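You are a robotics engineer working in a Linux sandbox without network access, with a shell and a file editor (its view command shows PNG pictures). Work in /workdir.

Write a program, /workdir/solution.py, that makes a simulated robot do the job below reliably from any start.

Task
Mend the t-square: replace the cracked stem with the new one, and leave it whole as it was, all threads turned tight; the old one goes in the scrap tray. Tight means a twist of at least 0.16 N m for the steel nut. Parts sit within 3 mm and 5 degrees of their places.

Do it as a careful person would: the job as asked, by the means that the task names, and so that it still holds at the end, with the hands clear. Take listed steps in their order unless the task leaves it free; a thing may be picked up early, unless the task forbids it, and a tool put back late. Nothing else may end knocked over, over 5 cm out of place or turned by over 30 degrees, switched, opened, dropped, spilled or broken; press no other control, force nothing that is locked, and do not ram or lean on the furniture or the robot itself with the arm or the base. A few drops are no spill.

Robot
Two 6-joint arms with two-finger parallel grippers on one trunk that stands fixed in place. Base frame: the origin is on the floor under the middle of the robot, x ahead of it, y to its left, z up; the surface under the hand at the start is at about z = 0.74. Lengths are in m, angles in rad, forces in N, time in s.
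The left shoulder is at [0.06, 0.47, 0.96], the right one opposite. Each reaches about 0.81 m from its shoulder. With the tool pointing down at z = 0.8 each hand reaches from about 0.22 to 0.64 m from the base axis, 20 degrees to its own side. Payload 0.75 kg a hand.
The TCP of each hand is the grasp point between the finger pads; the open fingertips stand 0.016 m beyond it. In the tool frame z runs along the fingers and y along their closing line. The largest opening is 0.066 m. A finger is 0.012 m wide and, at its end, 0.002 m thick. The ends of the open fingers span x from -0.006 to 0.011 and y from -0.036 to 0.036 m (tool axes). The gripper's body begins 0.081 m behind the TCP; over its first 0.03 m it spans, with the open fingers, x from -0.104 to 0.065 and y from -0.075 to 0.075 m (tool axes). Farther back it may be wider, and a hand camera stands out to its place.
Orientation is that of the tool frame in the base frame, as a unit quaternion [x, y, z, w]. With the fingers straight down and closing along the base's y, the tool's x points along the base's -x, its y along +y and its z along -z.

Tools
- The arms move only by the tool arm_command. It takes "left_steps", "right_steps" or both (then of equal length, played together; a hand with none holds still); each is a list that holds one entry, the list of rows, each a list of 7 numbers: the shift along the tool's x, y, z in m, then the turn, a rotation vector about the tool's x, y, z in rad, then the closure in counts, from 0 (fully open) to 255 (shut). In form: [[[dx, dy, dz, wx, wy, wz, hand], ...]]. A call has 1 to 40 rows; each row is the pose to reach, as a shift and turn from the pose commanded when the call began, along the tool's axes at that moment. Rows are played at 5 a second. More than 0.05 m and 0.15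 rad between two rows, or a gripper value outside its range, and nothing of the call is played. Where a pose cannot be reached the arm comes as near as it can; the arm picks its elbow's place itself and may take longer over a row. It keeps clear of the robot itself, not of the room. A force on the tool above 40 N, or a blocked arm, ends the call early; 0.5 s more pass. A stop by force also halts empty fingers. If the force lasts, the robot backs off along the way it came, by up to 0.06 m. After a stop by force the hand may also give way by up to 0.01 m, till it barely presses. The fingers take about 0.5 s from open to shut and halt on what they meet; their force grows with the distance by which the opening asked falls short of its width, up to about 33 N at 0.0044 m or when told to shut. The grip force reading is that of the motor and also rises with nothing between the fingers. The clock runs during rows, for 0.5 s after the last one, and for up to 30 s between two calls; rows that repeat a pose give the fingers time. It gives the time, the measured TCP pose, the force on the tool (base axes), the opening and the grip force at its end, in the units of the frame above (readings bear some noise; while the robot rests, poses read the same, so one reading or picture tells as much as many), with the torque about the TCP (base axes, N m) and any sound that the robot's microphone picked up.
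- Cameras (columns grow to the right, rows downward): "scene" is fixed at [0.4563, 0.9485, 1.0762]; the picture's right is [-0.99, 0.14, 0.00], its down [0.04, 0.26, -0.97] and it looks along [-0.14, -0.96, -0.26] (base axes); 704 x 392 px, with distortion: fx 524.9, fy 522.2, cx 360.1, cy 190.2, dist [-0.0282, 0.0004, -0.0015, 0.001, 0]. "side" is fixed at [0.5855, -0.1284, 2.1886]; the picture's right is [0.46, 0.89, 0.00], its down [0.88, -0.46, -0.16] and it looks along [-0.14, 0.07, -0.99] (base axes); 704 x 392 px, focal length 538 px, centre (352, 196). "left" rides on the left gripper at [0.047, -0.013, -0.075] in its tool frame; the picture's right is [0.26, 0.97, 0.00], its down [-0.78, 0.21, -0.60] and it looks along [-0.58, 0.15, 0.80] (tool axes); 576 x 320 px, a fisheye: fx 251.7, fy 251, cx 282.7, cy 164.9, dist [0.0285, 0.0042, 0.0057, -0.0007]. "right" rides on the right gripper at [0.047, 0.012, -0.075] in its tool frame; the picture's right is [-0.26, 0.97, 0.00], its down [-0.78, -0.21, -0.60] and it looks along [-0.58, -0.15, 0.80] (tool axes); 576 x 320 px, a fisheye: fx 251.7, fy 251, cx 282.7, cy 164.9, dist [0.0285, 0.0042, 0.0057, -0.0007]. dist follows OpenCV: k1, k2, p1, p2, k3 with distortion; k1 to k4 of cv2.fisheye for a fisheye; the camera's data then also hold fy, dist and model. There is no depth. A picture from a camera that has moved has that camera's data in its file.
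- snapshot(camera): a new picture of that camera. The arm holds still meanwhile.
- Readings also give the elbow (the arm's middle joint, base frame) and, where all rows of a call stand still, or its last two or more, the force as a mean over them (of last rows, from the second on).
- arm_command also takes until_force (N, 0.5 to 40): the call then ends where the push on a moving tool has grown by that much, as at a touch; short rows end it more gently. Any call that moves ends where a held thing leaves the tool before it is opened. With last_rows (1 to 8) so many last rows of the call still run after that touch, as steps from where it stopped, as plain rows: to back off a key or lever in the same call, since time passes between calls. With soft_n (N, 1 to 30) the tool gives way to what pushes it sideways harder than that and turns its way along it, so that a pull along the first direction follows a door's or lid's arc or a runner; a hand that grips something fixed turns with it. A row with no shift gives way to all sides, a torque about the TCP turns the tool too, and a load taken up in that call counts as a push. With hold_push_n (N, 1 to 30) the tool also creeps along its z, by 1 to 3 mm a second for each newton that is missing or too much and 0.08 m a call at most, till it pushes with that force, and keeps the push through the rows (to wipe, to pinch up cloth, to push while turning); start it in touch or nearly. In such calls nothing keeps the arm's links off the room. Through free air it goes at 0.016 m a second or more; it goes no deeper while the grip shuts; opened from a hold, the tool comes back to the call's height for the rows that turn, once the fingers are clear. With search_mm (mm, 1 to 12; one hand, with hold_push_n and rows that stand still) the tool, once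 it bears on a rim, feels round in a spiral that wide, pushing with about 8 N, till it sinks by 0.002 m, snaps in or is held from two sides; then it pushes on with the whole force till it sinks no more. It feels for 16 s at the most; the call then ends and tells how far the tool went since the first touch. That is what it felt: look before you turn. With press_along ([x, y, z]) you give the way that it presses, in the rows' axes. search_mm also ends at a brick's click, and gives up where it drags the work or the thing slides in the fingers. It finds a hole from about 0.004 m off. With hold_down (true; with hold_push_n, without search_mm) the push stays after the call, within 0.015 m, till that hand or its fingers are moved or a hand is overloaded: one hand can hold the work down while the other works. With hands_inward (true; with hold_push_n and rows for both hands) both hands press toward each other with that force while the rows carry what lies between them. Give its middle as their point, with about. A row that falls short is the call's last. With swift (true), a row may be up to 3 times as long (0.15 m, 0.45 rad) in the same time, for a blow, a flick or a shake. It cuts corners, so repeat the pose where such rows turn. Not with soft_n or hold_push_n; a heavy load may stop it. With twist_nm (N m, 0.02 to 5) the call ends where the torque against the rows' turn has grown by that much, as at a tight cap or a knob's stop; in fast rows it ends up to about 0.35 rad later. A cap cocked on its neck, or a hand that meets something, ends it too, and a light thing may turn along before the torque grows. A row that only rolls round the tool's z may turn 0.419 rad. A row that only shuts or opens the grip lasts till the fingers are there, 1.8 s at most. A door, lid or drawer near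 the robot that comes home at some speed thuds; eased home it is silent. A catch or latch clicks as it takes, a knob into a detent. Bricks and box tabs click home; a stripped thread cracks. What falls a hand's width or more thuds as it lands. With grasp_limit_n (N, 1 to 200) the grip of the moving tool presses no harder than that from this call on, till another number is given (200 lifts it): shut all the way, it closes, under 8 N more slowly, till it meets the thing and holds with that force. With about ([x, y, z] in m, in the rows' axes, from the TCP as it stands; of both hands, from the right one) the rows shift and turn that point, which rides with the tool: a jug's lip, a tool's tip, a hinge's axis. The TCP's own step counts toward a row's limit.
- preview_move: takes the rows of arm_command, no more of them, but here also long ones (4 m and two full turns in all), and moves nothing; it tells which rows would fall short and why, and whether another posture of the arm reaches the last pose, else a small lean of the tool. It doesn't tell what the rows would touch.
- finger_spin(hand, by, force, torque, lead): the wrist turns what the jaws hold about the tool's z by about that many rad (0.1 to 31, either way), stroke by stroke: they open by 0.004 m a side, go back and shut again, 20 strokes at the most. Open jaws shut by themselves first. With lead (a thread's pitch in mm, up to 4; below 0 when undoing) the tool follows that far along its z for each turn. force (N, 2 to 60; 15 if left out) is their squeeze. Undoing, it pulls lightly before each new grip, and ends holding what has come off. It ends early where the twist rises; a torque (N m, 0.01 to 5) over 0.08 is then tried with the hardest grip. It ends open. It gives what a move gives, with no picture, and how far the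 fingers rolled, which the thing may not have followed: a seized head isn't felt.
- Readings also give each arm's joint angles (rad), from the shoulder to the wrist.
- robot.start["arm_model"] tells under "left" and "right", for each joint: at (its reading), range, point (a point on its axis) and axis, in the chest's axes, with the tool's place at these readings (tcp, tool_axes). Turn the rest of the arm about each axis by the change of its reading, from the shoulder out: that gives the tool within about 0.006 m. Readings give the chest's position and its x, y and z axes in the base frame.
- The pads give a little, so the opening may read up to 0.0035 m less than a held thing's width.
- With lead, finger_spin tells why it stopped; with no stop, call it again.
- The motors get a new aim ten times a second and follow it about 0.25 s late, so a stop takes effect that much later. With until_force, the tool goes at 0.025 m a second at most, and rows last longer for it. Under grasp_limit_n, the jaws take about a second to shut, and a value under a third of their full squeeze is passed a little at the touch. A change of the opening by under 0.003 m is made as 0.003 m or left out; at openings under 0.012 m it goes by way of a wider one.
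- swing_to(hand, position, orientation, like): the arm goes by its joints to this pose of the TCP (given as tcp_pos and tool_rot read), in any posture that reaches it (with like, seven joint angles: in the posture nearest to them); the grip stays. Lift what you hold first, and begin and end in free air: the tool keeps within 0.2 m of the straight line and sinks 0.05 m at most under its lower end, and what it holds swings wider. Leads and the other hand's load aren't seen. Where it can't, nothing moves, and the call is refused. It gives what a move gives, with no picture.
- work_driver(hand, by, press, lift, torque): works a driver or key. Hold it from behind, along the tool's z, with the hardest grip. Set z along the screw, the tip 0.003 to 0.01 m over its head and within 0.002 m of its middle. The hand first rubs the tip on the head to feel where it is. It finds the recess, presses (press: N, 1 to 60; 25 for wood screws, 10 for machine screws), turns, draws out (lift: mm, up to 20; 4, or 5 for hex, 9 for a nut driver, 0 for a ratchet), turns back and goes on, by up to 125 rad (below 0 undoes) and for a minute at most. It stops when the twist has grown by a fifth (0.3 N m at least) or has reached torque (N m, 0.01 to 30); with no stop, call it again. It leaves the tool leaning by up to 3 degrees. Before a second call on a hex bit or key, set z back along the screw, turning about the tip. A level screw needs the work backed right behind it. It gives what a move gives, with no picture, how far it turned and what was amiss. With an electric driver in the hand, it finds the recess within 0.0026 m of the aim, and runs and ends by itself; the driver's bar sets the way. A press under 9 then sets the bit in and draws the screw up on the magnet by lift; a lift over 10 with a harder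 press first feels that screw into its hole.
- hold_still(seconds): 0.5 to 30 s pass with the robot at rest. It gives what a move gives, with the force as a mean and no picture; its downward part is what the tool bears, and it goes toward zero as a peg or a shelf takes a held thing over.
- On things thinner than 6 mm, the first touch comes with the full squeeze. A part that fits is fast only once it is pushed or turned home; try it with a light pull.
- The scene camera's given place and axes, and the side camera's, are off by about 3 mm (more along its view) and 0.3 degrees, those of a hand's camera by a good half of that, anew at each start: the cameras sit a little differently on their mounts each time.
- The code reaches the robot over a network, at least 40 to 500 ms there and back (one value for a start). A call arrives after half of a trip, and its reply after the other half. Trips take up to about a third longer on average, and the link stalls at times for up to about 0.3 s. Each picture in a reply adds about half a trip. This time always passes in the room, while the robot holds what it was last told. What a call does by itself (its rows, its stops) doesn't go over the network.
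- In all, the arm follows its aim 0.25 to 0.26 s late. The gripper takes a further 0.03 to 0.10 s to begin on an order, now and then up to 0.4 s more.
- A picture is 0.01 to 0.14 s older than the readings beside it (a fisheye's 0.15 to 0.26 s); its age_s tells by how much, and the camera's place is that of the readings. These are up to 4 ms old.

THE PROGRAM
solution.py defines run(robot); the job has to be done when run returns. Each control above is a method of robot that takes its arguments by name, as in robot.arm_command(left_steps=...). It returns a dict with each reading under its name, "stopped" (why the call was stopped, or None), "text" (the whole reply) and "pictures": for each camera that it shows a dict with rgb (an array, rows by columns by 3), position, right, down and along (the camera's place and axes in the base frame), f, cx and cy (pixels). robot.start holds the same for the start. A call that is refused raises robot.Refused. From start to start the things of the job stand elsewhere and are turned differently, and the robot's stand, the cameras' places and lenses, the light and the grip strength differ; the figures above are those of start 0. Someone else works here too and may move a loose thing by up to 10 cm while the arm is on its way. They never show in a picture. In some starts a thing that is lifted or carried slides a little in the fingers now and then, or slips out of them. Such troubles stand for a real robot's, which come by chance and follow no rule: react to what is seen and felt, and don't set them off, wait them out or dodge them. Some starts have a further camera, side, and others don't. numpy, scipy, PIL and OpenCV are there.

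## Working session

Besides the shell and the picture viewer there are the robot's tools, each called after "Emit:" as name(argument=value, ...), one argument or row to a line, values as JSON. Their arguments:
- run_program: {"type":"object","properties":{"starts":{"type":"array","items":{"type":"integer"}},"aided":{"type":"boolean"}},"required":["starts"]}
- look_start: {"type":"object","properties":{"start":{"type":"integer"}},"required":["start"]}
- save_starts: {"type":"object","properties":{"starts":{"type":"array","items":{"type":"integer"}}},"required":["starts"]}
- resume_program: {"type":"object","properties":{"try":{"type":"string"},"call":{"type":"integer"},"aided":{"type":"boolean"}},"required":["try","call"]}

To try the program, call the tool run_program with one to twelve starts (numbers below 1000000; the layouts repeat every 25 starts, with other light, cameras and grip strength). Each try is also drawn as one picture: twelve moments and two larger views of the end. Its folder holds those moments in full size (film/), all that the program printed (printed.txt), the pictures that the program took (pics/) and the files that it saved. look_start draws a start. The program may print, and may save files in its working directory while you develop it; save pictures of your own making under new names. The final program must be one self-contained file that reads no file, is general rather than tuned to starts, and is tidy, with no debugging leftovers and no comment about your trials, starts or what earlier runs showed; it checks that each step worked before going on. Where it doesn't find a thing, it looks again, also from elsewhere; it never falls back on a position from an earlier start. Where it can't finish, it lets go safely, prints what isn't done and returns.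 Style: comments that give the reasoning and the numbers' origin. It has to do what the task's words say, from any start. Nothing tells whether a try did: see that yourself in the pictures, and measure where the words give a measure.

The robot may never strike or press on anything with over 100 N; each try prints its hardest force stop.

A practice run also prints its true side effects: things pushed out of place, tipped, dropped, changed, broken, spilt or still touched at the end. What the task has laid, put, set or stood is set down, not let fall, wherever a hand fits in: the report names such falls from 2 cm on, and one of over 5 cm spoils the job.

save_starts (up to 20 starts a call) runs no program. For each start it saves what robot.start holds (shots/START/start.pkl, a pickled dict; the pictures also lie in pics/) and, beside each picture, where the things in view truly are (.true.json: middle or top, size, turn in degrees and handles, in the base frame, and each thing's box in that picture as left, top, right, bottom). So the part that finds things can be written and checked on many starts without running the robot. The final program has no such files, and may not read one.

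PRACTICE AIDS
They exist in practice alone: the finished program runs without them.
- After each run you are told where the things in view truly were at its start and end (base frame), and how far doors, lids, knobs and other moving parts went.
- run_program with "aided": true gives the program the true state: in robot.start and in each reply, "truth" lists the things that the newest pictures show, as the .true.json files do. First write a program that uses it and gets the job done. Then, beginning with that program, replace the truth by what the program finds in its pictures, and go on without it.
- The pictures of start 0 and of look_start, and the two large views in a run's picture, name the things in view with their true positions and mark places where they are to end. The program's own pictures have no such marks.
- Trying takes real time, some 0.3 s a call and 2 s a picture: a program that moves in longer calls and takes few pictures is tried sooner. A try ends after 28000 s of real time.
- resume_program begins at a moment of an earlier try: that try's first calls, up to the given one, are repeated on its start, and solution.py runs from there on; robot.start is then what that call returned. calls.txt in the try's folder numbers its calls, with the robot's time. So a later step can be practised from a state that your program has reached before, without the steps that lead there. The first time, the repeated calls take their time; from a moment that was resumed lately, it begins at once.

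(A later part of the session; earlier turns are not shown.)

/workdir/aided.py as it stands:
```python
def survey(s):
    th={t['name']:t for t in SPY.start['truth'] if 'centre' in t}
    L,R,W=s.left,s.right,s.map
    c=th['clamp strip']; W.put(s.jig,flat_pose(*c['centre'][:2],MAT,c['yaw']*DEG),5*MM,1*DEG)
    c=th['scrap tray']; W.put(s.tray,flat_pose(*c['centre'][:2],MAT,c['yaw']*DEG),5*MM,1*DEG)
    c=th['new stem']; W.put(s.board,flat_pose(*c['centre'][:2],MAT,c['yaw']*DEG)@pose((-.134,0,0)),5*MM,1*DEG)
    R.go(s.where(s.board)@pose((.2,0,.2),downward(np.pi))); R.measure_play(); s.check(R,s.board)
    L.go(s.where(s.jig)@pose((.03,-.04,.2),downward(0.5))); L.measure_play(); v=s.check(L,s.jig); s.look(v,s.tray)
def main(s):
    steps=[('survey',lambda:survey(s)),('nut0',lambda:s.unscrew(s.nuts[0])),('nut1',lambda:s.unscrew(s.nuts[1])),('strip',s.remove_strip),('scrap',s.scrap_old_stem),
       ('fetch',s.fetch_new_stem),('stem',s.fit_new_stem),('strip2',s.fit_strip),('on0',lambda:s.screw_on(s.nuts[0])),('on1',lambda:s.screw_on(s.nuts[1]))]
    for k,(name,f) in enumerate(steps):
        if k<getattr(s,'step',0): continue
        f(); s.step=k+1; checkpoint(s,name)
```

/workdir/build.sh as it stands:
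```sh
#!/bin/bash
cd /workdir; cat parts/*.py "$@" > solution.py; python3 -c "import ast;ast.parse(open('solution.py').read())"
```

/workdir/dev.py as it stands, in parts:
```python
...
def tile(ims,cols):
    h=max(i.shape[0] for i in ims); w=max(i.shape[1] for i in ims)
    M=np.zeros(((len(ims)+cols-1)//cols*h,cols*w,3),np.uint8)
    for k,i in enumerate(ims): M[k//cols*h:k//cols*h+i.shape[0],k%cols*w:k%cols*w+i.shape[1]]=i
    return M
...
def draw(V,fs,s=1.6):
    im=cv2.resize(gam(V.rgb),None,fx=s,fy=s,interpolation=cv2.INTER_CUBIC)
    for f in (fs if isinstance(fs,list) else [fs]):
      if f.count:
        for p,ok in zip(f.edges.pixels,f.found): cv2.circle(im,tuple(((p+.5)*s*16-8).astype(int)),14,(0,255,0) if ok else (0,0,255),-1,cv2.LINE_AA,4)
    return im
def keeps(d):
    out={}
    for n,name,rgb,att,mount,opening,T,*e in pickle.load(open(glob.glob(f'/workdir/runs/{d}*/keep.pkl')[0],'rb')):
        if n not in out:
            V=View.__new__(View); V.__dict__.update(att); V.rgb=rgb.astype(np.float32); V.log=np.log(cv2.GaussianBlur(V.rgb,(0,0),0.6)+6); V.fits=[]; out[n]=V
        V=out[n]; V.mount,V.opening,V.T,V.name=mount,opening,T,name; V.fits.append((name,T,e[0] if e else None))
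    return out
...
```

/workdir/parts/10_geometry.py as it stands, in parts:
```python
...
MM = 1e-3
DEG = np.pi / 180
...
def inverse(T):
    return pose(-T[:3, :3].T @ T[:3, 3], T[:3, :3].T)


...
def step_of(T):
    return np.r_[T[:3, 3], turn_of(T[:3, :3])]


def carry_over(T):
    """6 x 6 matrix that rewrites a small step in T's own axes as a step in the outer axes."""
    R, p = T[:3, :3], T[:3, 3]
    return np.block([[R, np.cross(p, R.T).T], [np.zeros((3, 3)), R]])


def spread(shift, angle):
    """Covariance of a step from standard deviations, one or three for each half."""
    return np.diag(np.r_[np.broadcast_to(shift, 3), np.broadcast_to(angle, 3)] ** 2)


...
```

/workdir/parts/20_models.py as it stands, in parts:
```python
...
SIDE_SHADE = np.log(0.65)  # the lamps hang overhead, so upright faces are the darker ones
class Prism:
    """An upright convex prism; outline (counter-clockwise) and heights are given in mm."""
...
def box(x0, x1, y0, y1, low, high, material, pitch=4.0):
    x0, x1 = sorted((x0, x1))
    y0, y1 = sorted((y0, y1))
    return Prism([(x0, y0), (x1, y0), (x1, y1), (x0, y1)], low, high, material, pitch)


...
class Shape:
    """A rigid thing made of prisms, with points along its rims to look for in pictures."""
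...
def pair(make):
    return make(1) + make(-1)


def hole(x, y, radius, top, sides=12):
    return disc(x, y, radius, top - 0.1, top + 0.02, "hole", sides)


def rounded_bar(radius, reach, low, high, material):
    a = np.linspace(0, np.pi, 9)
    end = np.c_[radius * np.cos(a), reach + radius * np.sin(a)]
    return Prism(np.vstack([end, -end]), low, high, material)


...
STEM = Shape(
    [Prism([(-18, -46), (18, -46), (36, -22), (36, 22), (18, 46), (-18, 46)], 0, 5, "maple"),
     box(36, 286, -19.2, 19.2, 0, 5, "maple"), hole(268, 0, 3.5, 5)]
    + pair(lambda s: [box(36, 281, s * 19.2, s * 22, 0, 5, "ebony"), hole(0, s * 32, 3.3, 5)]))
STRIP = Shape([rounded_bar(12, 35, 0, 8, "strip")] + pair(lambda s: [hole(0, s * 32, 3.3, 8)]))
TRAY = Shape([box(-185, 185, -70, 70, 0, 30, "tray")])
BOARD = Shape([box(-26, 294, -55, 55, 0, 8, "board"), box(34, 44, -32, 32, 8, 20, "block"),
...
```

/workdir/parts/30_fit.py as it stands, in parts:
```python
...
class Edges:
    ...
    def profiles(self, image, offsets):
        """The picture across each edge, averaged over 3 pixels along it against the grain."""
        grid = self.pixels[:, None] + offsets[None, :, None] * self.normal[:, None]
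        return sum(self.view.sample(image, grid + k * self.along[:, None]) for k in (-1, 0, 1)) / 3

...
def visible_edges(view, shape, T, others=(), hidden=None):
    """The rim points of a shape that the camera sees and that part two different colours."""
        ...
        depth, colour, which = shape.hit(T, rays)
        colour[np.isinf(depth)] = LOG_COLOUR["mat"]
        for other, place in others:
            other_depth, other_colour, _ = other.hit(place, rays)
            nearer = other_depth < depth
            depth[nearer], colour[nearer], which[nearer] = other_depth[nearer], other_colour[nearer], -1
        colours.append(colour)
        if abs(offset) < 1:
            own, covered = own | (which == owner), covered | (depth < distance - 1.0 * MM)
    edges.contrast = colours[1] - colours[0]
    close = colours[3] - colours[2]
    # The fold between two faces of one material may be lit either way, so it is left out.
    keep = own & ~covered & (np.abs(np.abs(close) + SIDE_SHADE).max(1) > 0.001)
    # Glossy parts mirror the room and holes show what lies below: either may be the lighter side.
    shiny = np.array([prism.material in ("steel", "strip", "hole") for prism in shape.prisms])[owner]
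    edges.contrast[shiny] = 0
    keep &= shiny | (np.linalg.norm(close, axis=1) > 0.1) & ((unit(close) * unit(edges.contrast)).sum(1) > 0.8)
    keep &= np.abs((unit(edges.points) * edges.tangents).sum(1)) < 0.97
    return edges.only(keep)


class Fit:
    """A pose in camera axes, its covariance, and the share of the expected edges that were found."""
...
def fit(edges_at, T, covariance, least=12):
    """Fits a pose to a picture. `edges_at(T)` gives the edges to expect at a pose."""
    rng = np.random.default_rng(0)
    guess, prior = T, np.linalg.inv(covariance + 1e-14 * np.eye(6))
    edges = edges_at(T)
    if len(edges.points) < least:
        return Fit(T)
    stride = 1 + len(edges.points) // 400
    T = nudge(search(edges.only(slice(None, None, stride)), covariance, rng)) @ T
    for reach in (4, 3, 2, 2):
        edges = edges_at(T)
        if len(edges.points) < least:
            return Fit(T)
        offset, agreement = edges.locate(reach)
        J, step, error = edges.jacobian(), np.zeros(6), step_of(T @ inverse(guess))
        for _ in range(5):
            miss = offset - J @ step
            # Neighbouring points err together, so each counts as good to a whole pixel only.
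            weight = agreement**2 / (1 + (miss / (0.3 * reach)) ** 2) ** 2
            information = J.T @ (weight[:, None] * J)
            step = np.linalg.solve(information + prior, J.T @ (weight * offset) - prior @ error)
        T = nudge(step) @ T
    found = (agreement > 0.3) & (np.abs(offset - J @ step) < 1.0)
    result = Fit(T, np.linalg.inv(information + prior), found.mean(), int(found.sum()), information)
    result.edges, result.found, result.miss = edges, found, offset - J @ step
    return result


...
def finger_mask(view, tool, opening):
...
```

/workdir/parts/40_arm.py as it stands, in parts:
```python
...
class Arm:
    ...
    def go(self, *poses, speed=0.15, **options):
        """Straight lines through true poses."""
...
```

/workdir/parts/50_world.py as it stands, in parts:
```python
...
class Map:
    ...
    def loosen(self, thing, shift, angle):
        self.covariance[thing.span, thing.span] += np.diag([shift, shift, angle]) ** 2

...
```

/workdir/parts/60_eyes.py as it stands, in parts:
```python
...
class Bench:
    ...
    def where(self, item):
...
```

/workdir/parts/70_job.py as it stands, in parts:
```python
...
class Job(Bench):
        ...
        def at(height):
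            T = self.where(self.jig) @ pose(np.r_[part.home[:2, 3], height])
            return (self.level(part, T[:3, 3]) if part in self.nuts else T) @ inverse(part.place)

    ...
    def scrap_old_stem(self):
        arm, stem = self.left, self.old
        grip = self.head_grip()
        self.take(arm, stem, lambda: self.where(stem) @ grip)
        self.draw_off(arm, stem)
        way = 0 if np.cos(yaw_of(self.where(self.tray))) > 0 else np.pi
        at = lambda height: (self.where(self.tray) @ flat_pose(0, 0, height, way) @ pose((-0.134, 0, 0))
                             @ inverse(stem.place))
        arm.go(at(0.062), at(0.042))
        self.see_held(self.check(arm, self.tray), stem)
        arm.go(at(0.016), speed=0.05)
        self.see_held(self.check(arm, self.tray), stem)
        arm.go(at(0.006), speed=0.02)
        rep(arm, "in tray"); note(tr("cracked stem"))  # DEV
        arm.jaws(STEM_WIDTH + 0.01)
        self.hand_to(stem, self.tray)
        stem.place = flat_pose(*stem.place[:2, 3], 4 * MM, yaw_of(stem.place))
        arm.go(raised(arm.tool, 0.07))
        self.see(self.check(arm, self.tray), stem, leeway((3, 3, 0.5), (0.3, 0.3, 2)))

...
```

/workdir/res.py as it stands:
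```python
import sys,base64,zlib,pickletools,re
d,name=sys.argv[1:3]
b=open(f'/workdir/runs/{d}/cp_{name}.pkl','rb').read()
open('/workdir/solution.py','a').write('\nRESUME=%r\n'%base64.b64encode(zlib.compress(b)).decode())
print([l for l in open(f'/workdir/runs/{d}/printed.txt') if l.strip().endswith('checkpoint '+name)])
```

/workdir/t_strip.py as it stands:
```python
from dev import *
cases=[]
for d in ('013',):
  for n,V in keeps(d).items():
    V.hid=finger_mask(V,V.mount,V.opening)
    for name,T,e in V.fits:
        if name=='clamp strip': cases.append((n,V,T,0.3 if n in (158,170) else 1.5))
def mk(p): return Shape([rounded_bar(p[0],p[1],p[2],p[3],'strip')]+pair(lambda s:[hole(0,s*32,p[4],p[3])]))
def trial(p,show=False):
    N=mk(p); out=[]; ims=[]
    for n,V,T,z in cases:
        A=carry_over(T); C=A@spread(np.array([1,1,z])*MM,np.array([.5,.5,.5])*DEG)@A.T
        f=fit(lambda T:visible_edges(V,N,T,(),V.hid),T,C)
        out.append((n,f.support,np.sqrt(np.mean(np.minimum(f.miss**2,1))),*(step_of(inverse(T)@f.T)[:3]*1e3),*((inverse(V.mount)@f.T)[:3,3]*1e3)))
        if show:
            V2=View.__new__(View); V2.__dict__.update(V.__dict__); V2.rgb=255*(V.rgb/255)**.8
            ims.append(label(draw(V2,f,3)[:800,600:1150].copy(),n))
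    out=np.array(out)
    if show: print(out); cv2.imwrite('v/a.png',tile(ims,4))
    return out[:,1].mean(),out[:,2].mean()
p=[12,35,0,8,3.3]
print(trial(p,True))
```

View /workdir/v/a.png

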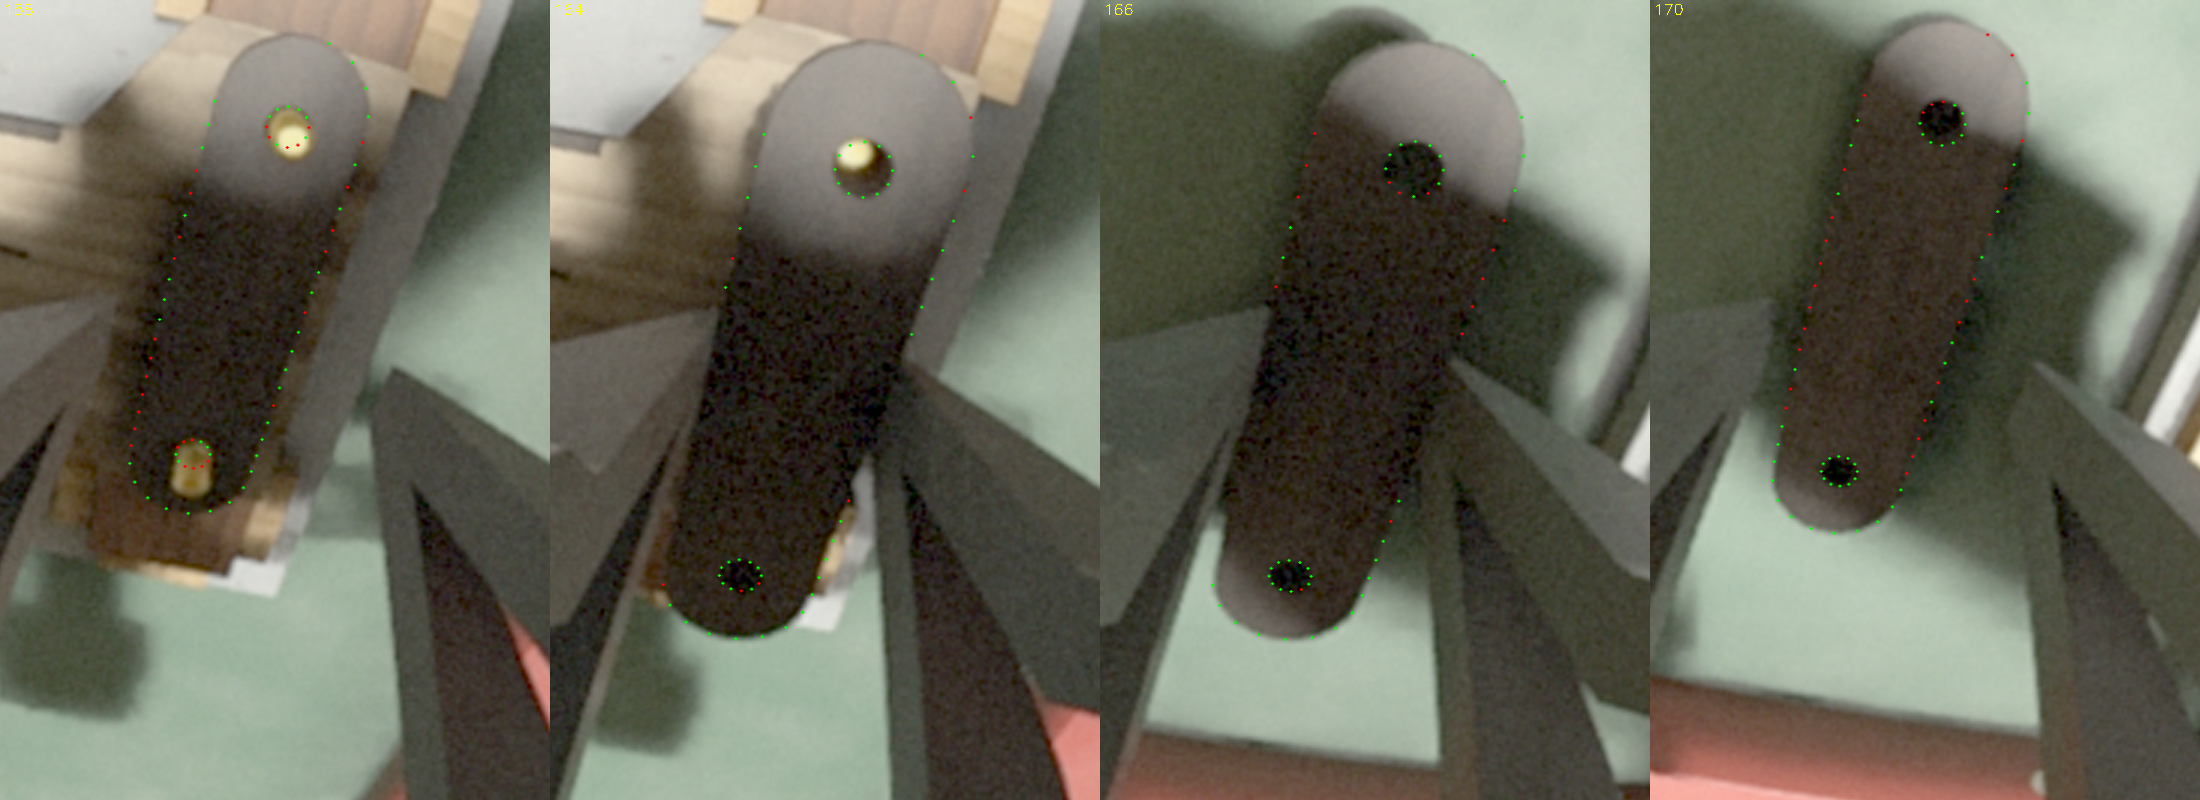

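```bash
cd /workdir && python3 - <<'E'
p='parts/30_fit.py'; s=open(p).read()
s=s.replace("own, covered = own | (which == owner), covered | (depth < distance - 1.0 * MM)","own, covered = own | (which == owner), covered | (which != owner) & (depth < distance - MM)")
s=s.replace("keep = own & ~covered & (np.abs(np.abs(close) + SIDE_SHADE).max(1) > 0.001)","keep = own & ~covered & close.any(1) & (np.abs(np.abs(close) + SIDE_SHADE).max(1) > 0.001)")
s=s.replace('''    result = Fit(T, np.linalg.inv(information + prior), found.mean(), int(found.sum()), information)
''','''    # In the hand's shadow an edge may drown in the grain; there a miss counts only a third.
    lit = edges.profiles(edges.view.rgb, np.array([-2.0, 2.0])).mean(2).max(1) > 25
    support = found.sum() / np.where(found | lit, 1, 1 / 3).sum()
    result = Fit(T, np.linalg.inv(information + prior), support, int(found.sum()), information)
''')
open(p,'w').write(s)
p='parts/20_models.py'; s=open(p).read()
s=s.replace('''TRAY = Shape([box(-185, 185, -70, 70, 0, 30, "tray")])''','''TRAY = Shape([box(-182, 182, -67, 67, 0, 4, "tray")]
             + pair(lambda s: [box(-185, 185, s * 67, s * 70, 0, 30, "tray"),
                               box(s * 182, s * 185, -70, 70, 0, 30, "tray")]))''')
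s=s.replace("return Prism(np.vstack([end, -end]), low, high, material)","return Prism(np.vstack([end, -end]), low, high, material, pitch=2.5)")
s=s.replace("def hole(x, y, radius, top, sides=12):","def hole(x, y, radius, top, sides=16):")
open(p,'w').write(s)
E
python3 t_strip.py; cat > t_tray.py <<'E'
from dev import *
K=keeps('012'); K.update(keeps('013')); ims=[]
for n,V in K.items():
    V.hid=finger_mask(V,V.mount,V.opening)
    for name,T,e in V.fits:
        if name=='scrap tray':
            oth=[(STEM,t) for nm,t,_ in V.fits if 'stem' in nm]
            A=carry_over(T); C=A@spread(np.array([6,6,1])*MM,np.array([.3,.3,1])*DEG)@A.T
            f=fit(lambda T:visible_edges(V,TRAY,T,oth,V.hid),T,C); print(n,f.support,f.count,step_of(inverse(T)@f.T)*1e3); ims.append(draw(V,f,1.5))
cv2.imwrite('v/b.png',tile(ims,2))
E
python3 t_tray.py
```

```text
[[158.     0.74   0.73  -0.02  -0.03   0.08  -0.19  -1.47  53.29]
 [164.     0.91   0.53   0.04   0.08  -0.22   0.21   0.04  19.04]
 [166.     0.88   0.62  -0.01   0.04  -0.07   0.3    0.05  18.87]
 [170.     0.85   0.66   0.08  -0.1    0.09   1.43  -1.75  45.29]]
(np.float64(0.8458233228137685), np.float64(0.6335995401242744))
16 0.6666666666666666 30 [ 0.04  0.09  0.    0.17 -0.02 -1.23]
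181 1.0 52 [-0.26  0.02 -0.03 -0.04  0.44  0.28]
183 0.984375 63 [-0.3  -0.03 -0.05 -0.01  0.41 -0.14]
```

View /workdir/v/b.png

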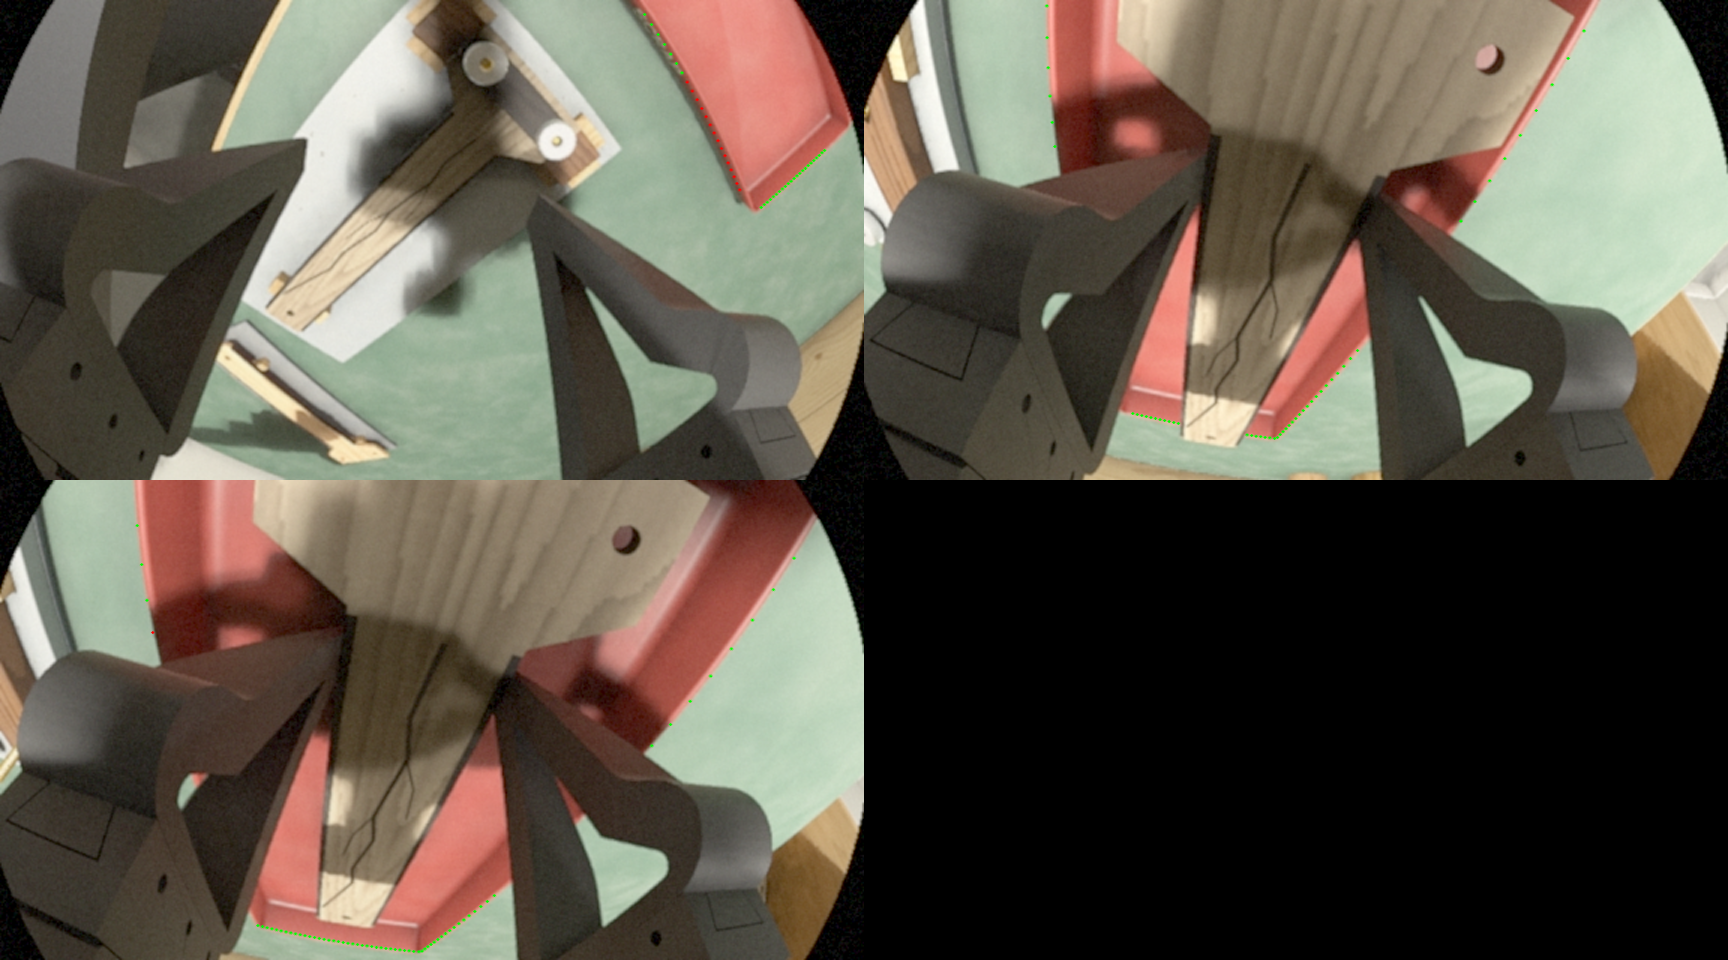

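```bash
cd /workdir && python3 - <<'E'
p='parts/70_job.py'; s=open(p).read()
s=s.replace('''        arm.go(at(0.062), at(0.042))
''','''        arm.go(at(0.062), at(0.042))
        self.map.loosen(self.tray, 8 * MM, 2 * DEG)
''')
open(p,'w').write(s)
E
./build.sh harness.py aided.py && python3 res.py 013_start1 strip
```

```text
['[170] checkpoint strip\n']
```

Emit:
resume_program(
  try="013_start1",
  call=170,
  aided=true,
)

```text
start 1: the program ran to its end; ended at 751 s after 318 calls; force stops 0; side effects: none; picture: runs/014_start1/film.png
truly, at the start (base frame, m): setting jig middle [0.39, 0.069, 0.754], turned -98.0 degrees; walnut square head middle [0.408, 0.208, 0.772], turned -98.0 degrees; new stem middle [0.461, -0.255, 0.762], turned 155.0 degrees; clamp strip middle [0.408, 0.208, 0.777], turned -98.0 degrees; steel nut middle [0.377, 0.212, 0.787], turned -98.0 degrees; steel nut middle [0.44, 0.204, 0.787], turned -98.0 degrees; cracked stem middle [0.391, 0.075, 0.771], turned -98.0 degrees; scrap tray top [0.471, 0.376, 0.744], turned -7.0 degrees; scrap tray middle [0.471, 0.376, 0.755], turned -7.0 degrees; spare stem board middle [0.461, -0.255, 0.75], turned 155.0 degrees
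truly, at the end (base frame, m): setting jig middle [0.39, 0.069, 0.754], turned -98.0 degrees; walnut square head middle [0.409, 0.208, 0.772], turned -98.0 degrees; new stem middle [0.391, 0.075, 0.771], turned -97.0 degrees; clamp strip middle [0.408, 0.208, 0.777], turned -97.0 degrees; steel nut middle [0.377, 0.212, 0.787], turned -126.0 degrees; steel nut middle [0.44, 0.203, 0.787], turned -120.0 degrees; cracked stem middle [0.476, 0.376, 0.746], turned -7.0 degrees; scrap tray top [0.474, 0.376, 0.744], turned -7.0 degrees; scrap tray middle [0.474, 0.376, 0.755], turned -7.0 degrees; spare stem board middle [0.461, -0.255, 0.75], turned 155.0 degrees
789], -126.0, 0), ('steel nut', [0.44, 0.203, 0.789], -118.0, 0)]
[478] tighten t=741.5 tcp [439.9 198.7 802.3] tilt [ 0.1 -0.4] j6 -0.81 w 0.022 F [-0.6, 0.4, -0.5] Mz 0.28 g 26.3  
[478] [('setting j', [0.39, 0.069, 0.754], -98.0, 0), ('steel nut', [0.377, 0.212, 0.789], -126.0, 0), ('steel nut', [0.44, 0.203, 0.789], -119.0, 0)]
[479] tighten t=742.4 tcp [439.8 198.6 802.3] tilt [ 0.2 -0.3] j6 -0.88 w 0.022 F [-2.1, -0.7, 0.5] Mz 0.24 g 26.3  
[479] [('setting j', [0.39, 0.069, 0.754], -98.0, 0), ('steel nut', [0.377, 0.212, 0.789], -126.0, 0), ('steel nut', [0.44, 0.203, 0.789], -119.0, 0)]
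[480] tighten t=743.3 tcp [439.5 198.7 802.4] tilt [ 0.2 -0.3] j6 -0.94 w 0.022 F [-1.0, 1.2, -0.1] Mz 0.21 g 26.3  
[480] [('setting j', [0.39, 0.069, 0.754], -98.0, 0), ('steel nut', [0.377, 0.212, 0.789], -126.0, 0), ('steel nut', [0.44, 0.203, 0.789], -119.0, 0)]
[481] tighten t=744.2 tcp [439.5 198.1 802.4] tilt [ 0.2 -0.4] j6 -1.02 w 0.022 F [-0.3, -2.2, 0.9] Mz 0.15 g 25.9  
[481] [('setting j', [0.39, 0.069, 0.754], -98.0, 0), ('steel nut', [0.377, 0.212, 0.789], -126.0, 0), ('steel nut', [0.44, 0.203, 0.789], -119.0, 0)]
[482] tighten t=745.1 tcp [439.3 198.2 802.3] tilt [ 0.2 -0.3] j6 -1.07 w 0.022 F [0.0, 0.4, 0.6] Mz 0.12 g 25.9  
[482] [('setting j', [0.39, 0.069, 0.754], -98.0, 0), ('steel nut', [0.377, 0.212, 0.789], -126.0, 0), ('steel nut', [0.44, 0.203, 0.789], -119.0, 0)]
[483] tighten t=746.0 tcp [439.1 197.7 802.1] tilt [ 0.2 -0.3] j6 -1.13 w 0.0217 F [0.3, -2.0, 0.4] Mz 0.13 g 25.8  
[483] [('setting j', [0.39, 0.069, 0.754], -98.0, 0), ('steel nut', [0.377, 0.212, 0.788], -126.0, 0), ('steel nut', [0.44, 0.203, 0.788], -119.0, 0)]
[484] tighten t=746.9 tcp [439.  197.8 802. ] tilt [ 0.2 -0.3] j6 -1.18 w 0.0217 F [-1.7, -0.2, -0.1] Mz 0.18 g 25.5  
[484] [('setting j', [0.39, 0.069, 0.754], -98.0, 0), ('steel nut', [0.377, 0.212, 0.788], -126.0, 0), ('steel nut', [0.44, 0.203, 0.788], -119.0, 0)]
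[485] tighten t=747.8 tcp [438.9 197.9 801.9] tilt [ 0.1 -0.3] j6 -1.24 w 0.0217 F [-2.0, 0.7, 0.0] Mz 0.27 g 26.4  
[485] [('setting j', [0.39, 0.069, 0.754], -98.0, 0), ('steel nut', [0.377, 0.212, 0.788], -126.0, 0), ('steel nut', [0.44, 0.203, 0.788], -120.0, 0)]
[486] tighten t=748.8 tcp [438.8 198.  801.9] tilt [ 0.1 -0.3] j6 -1.29 w 0.0217 F [-1.2, -0.3, 0.0] Mz 0.33 g 26.3  
[486] [('setting j', [0.39, 0.069, 0.754], -98.0, 0), ('steel nut', [0.377, 0.212, 0.788], -126.0, 0), ('steel nut', [0.44, 0.203, 0.788], -120.0, 0)]
[488] checkpoint on1
```

```bash
cd /workdir && cut -c1-170 runs/014_start1/printed.txt | grep -v "look setting" | sed -n 1,75p
```

```text
[174] see cracked stem 0.93 283 [ 0.19 -0.02  0.09] [ 0.02 -0.02  0.15]
[178] at cracked stem t=287.0 tcp [50.7 -0.1 13.3] tilt [8.1 0.1] j6 -1.11 w 0.059 F [0.4, -0.1, 1.6] Mz 0.0 g 0.0  
[181] see cracked stem 0.93 259 [-0.1  -0.17 -0.38] [ 0.19 -0.22 -0.15]
[183] look scrap tray 1.00 52 [-2.19  8.74 -1.59] [ 0.86 -0.08  0.31] err [-0.23  3.25  1.02] [-1.34  1.32  2.27]
[183] see cracked stem 0.80 234 [-0.1  -0.09  0.29] [-0.12  0.03  0.03]
[185] look scrap tray 1.00 67 [-3.65  0.5   0.18] [ 0.11 -0.14 -0.18] err [-1.78  3.59  1.2 ] [-1.21  1.2   2.17]
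[185] see cracked stem 0.81 236 [ 0.06 -0.07  0.06] [0.12 0.02 0.02]
[186] in tray t=299.5 tcp [392.5 384.  762.5] tilt [ 8.  -1.1] j6 0.22 w 0.043 F [-8.8, 2.6, 14.4] Mz -0.02 g 25.9  
[186] [('cracked s', [0.475, 0.375, 0.751], -6.0, 0)]
[189] look scrap tray 1.00 80 [-2.61 -2.87 -0.18] [-0.25 -0.2   0.14] err [-2.76  0.49  1.02] [-1.43  0.97  2.37]
[189] see cracked stem 0.78 242 [-2.59  0.71  0.37] [ 0.02 -0.46 -0.2 ]
[189] checkpoint scrap
[194] look spare stem board 0.48 45 [ 3.82 -6.69 -1.33] [0.23 0.37 1.08] err [ 5.35  3.29 -2.8 ] [-4.3  -0.67  1.76]
[194] see new stem 0.79 275 [0.65 0.8  0.02] [-0.02  0.53 -0.73]
[198] at new stem t=317.6 tcp [252.9  -0.1  13.5] tilt [-19.7   0.1] j6 1.73 w 0.059 F [2.2, 2.9, -1.6] Mz -0.1 g 0.1  
[201] see new stem 0.72 221 [-1.14 -0.02  6.91] [-0.79  1.76  0.05]
[203] see new stem 0.66 203 [-0.35  0.42 -1.53] [-0.64 -0.38 -0.1 ]
[205] see new stem 0.82 257 [ 7.75 -2.12 -4.53] [0.62 0.25 0.3 ]
[207] see new stem 0.80 253 [ 0.11 -0.6  -0.41] [ 0.27 -0.11 -0.2 ]
[214] see new stem 0.83 263 [ 0.22 -0.3  -0.38] [ 0.42 -0.21 -0.01]
[217] checkpoint fetch
[219] see new stem 0.89 260 [-0.16 -0.37 -0.39] [0.2  0.01 0.1 ]
[219]    over studs [ 0.51  0.98 11.16] [-0.6  -0.06  0.  ] [5.1, -4.6, -0.7]
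[227] see new stem 0.89 260 [-0.02 -0.05  0.02] [0.26 0.07 0.02]
[227]    over studs [0.4  1.32 4.24] [ 0.24 -0.13  0.05] [-1.1, -0.2, -0.5]
[229] see new stem 0.90 259 [ 0.01  0.03 -0.16] [ 0.33 -0.   -0.01]
[229]    over studs [ 1.07  0.72 -0.25] [0.32 0.04 0.14] [-3.1, 1.8, 1.1]
[231] see new stem 0.92 268 [ 0.01  0.04 -0.11] [ 0.19  0.05 -0.01]
[231]    over studs [ 0.36  0.95 -1.83] [0.59 0.31 0.72] [-0.1, 0.3, 0.2]
[233] see new stem 0.89 261 [-0.   -0.    0.11] [-0.11  0.05  0.  ]
[233]    over studs [0.14 0.36 6.13] [0.3  0.49 0.6 ] [0.1, 0.1, -0.1]
[236] see new stem 0.88 256 [-0.01  0.01  0.02] [ 0.01 -0.   -0.01]
[236]    over studs [-0.32  0.13  5.6 ] [-0.02  0.12 -0.01] [1.5, -0.8, -0.9]
[238] see new stem 0.90 262 [ 0.02 -0.02  0.01] [0.03 0.06 0.  ]
[238]    over studs [-0.79 -0.73 -0.39] [-0.2   0.22 -0.11] [1.4, 0.7, 2.8]
[240] see new stem 0.91 265 [-0.05  0.06  1.  ] [ 0.04  1.07 -0.08]
[240]    over studs [-0.91 -0.57 -0.78] [-0.16  1.15  0.29] [-1.1, -0.1, 0.5]
[242] see new stem 0.89 260 [-0.01 -0.    0.03] [0.01 0.02 0.  ]
[242]    over studs [-1.42 -0.92  8.85] [-0.37  1.35  0.2 ] [-1.0, 0.1, 0.0]
[248] see new stem 0.89 260 [ 0.04  0.04 -0.09] [ 0.11 -0.01 -0.02]
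[248]    over studs [ 0.55 -0.01  4.12] [ 0.13 -0.46 -0.1 ] [0.7, -1.8, 0.0]
[250] see new stem 0.90 264 [-0.04 -0.02 -0.12] [0.26 0.01 0.01]
[250]    over studs [-0.36 -0.54 -2.38] [ 0.15 -0.18  0.04] [-0.8, 0.9, 1.0]
[251] lowering t=391.5 tcp [50.5  1.8 58.1] tilt [ 9.  -1.3] j6 -1.13 w 0.043 F [-3.0, 3.0, 1.8] Mz 0.03 g 25.5  
[252] lowering t=392.8 tcp [50.3  0.8 51.8] tilt [ 9.  -1.4] j6 -1.14 w 0.043 F [0.0, 0.5, 0.8] Mz -0.02 g 25.6  
[253] lowering t=394.1 tcp [49.8  1.4 46.3] tilt [ 8.9 -1.3] j6 -1.14 w 0.043 F [-2.4, 3.2, 0.8] Mz -0.04 g 26.0  
[254] lowering t=395.4 tcp [50.   1.7 44.1] tilt [ 8.8 -1.3] j6 -1.14 w 0.043 F [-3.5, 3.3, 1.6] Mz 0.02 g 25.8  
[255] lowering t=396.5 tcp [50.2  1.9 44. ] tilt [ 8.8 -1.4] j6 -1.14 w 0.043 F [-3.95, 2.8, 0.97] Mz 0.07 g 26.0  
[256] lowering t=397.6 tcp [50.6  1.4 43.2] tilt [ 8.9 -1.4] j6 -1.14 w 0.043 F [0.1, 0.2, 0.9] Mz -0.03 g 25.7  
[257] see new stem 0.90 249 [ 0.25 -0.05  0.45] [-0.21  0.31  0.02]
[257]    over studs [  0.61   0.84 -21.64] [0.15 0.13 0.13] [0.1, 0.2, 0.9]
[260] see new stem 0.93 276 [0.15 0.23 0.59] [0.27 0.02 0.39]
[260] checkpoint stem
[263] see clamp strip 0.81 90 [0.05 0.9  0.4 ] [-0.09 -0.01  0.  ]
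[266] at clamp strip t=409.4 tcp [-0.4 -0.7 17.9] tilt [ 0.2 -0.1] j6 -1.17 w 0.039 F [-5.8, 3.3, 4.5] Mz -0.03 g 0.1  
[269] see clamp strip 0.94 89 [ 0.58 -0.02  0.26] [-0.28 -0.09 -0.  ]
[269]    over studs [-0.08 -1.67 10.46] [ 0.73  0.52 -0.41] [3.9, -2.5, -2.5]
[273] see clamp strip 0.92 83 [ 0.06 -0.6  -0.09] [ 0.69 -0.01  0.15]
[273]    over studs [-0.21 -0.16  6.07] [ 0.56 -0.17  0.04] [-3.3, 1.9, -0.4]
[275] see clamp strip 0.92 79 [-0.01  0.93  0.17] [-0.91 -0.01 -0.16]
[275]    over studs [0.48 2.18 0.83] [-0.6  -0.37  0.01] [-3.6, 2.1, 6.2]
[277] see clamp strip 0.94 82 [-0.02 -0.09  0.09] [0.8  0.   0.02]
[277]    over studs [0.24 1.78 1.09] [-0.12 -0.24  0.21] [-1.9, 1.5, 5.2]
[279] see clamp strip 0.90 83 [ 0.02 -0.65 -0.34] [ 0.33 -0.21 -0.09]
[279]    over studs [0.25 0.6  8.68] [-0.14 -0.37 -0.04] [-0.2, -0.3, -3.0]
[285] see clamp strip 0.95 85 [-0.09  0.54  0.29] [-0.3  -0.07 -0.05]
[285]    over studs [0.94 0.49 4.64] [ 0.02 -0.53  0.03] [-0.8, 0.0, 0.8]
[287] see clamp strip 0.93 86 [0.07 0.07 0.01] [-0.37 -0.05 -0.05]
[287]    over studs [ 0.02  0.78 -0.3 ] [-0.54 -0.11  0.23] [-0.3, 0.7, 5.7]
[289] see clamp strip 0.95 86 [-0.03 -0.01  0.  ] [-0.24 -0.11 -0.03]
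[289]    over studs [-1.23 -0.29 -4.61] [-1.34  0.08  0.2 ] [-0.6, 1.5, 1.0]
[290] lowering t=448.2 tcp [-0.3  0.6 56.9] tilt [-0.1  0.5] j6 -2.61 w 0.023 F [0.8, -0.2, 1.4] Mz -0.01 g 25.9  
[291] lowering t=449.5 tcp [-0.2  0.6 51.2] tilt [-0.2  0.5] j6 -2.61 w 0.023 F [-0.3, 1.3, 5.2] Mz 0.0 g 26.1  
[292] see clamp strip 0.78 56 [ 0.16 -0.55  0.06] [ 0.31 -0.08 -0.37]
[292]    over studs [ -0.59   0.64 -17.02] [ 0.49  0.04 -0.52] [-0.3, 1.3, 5.2]
```

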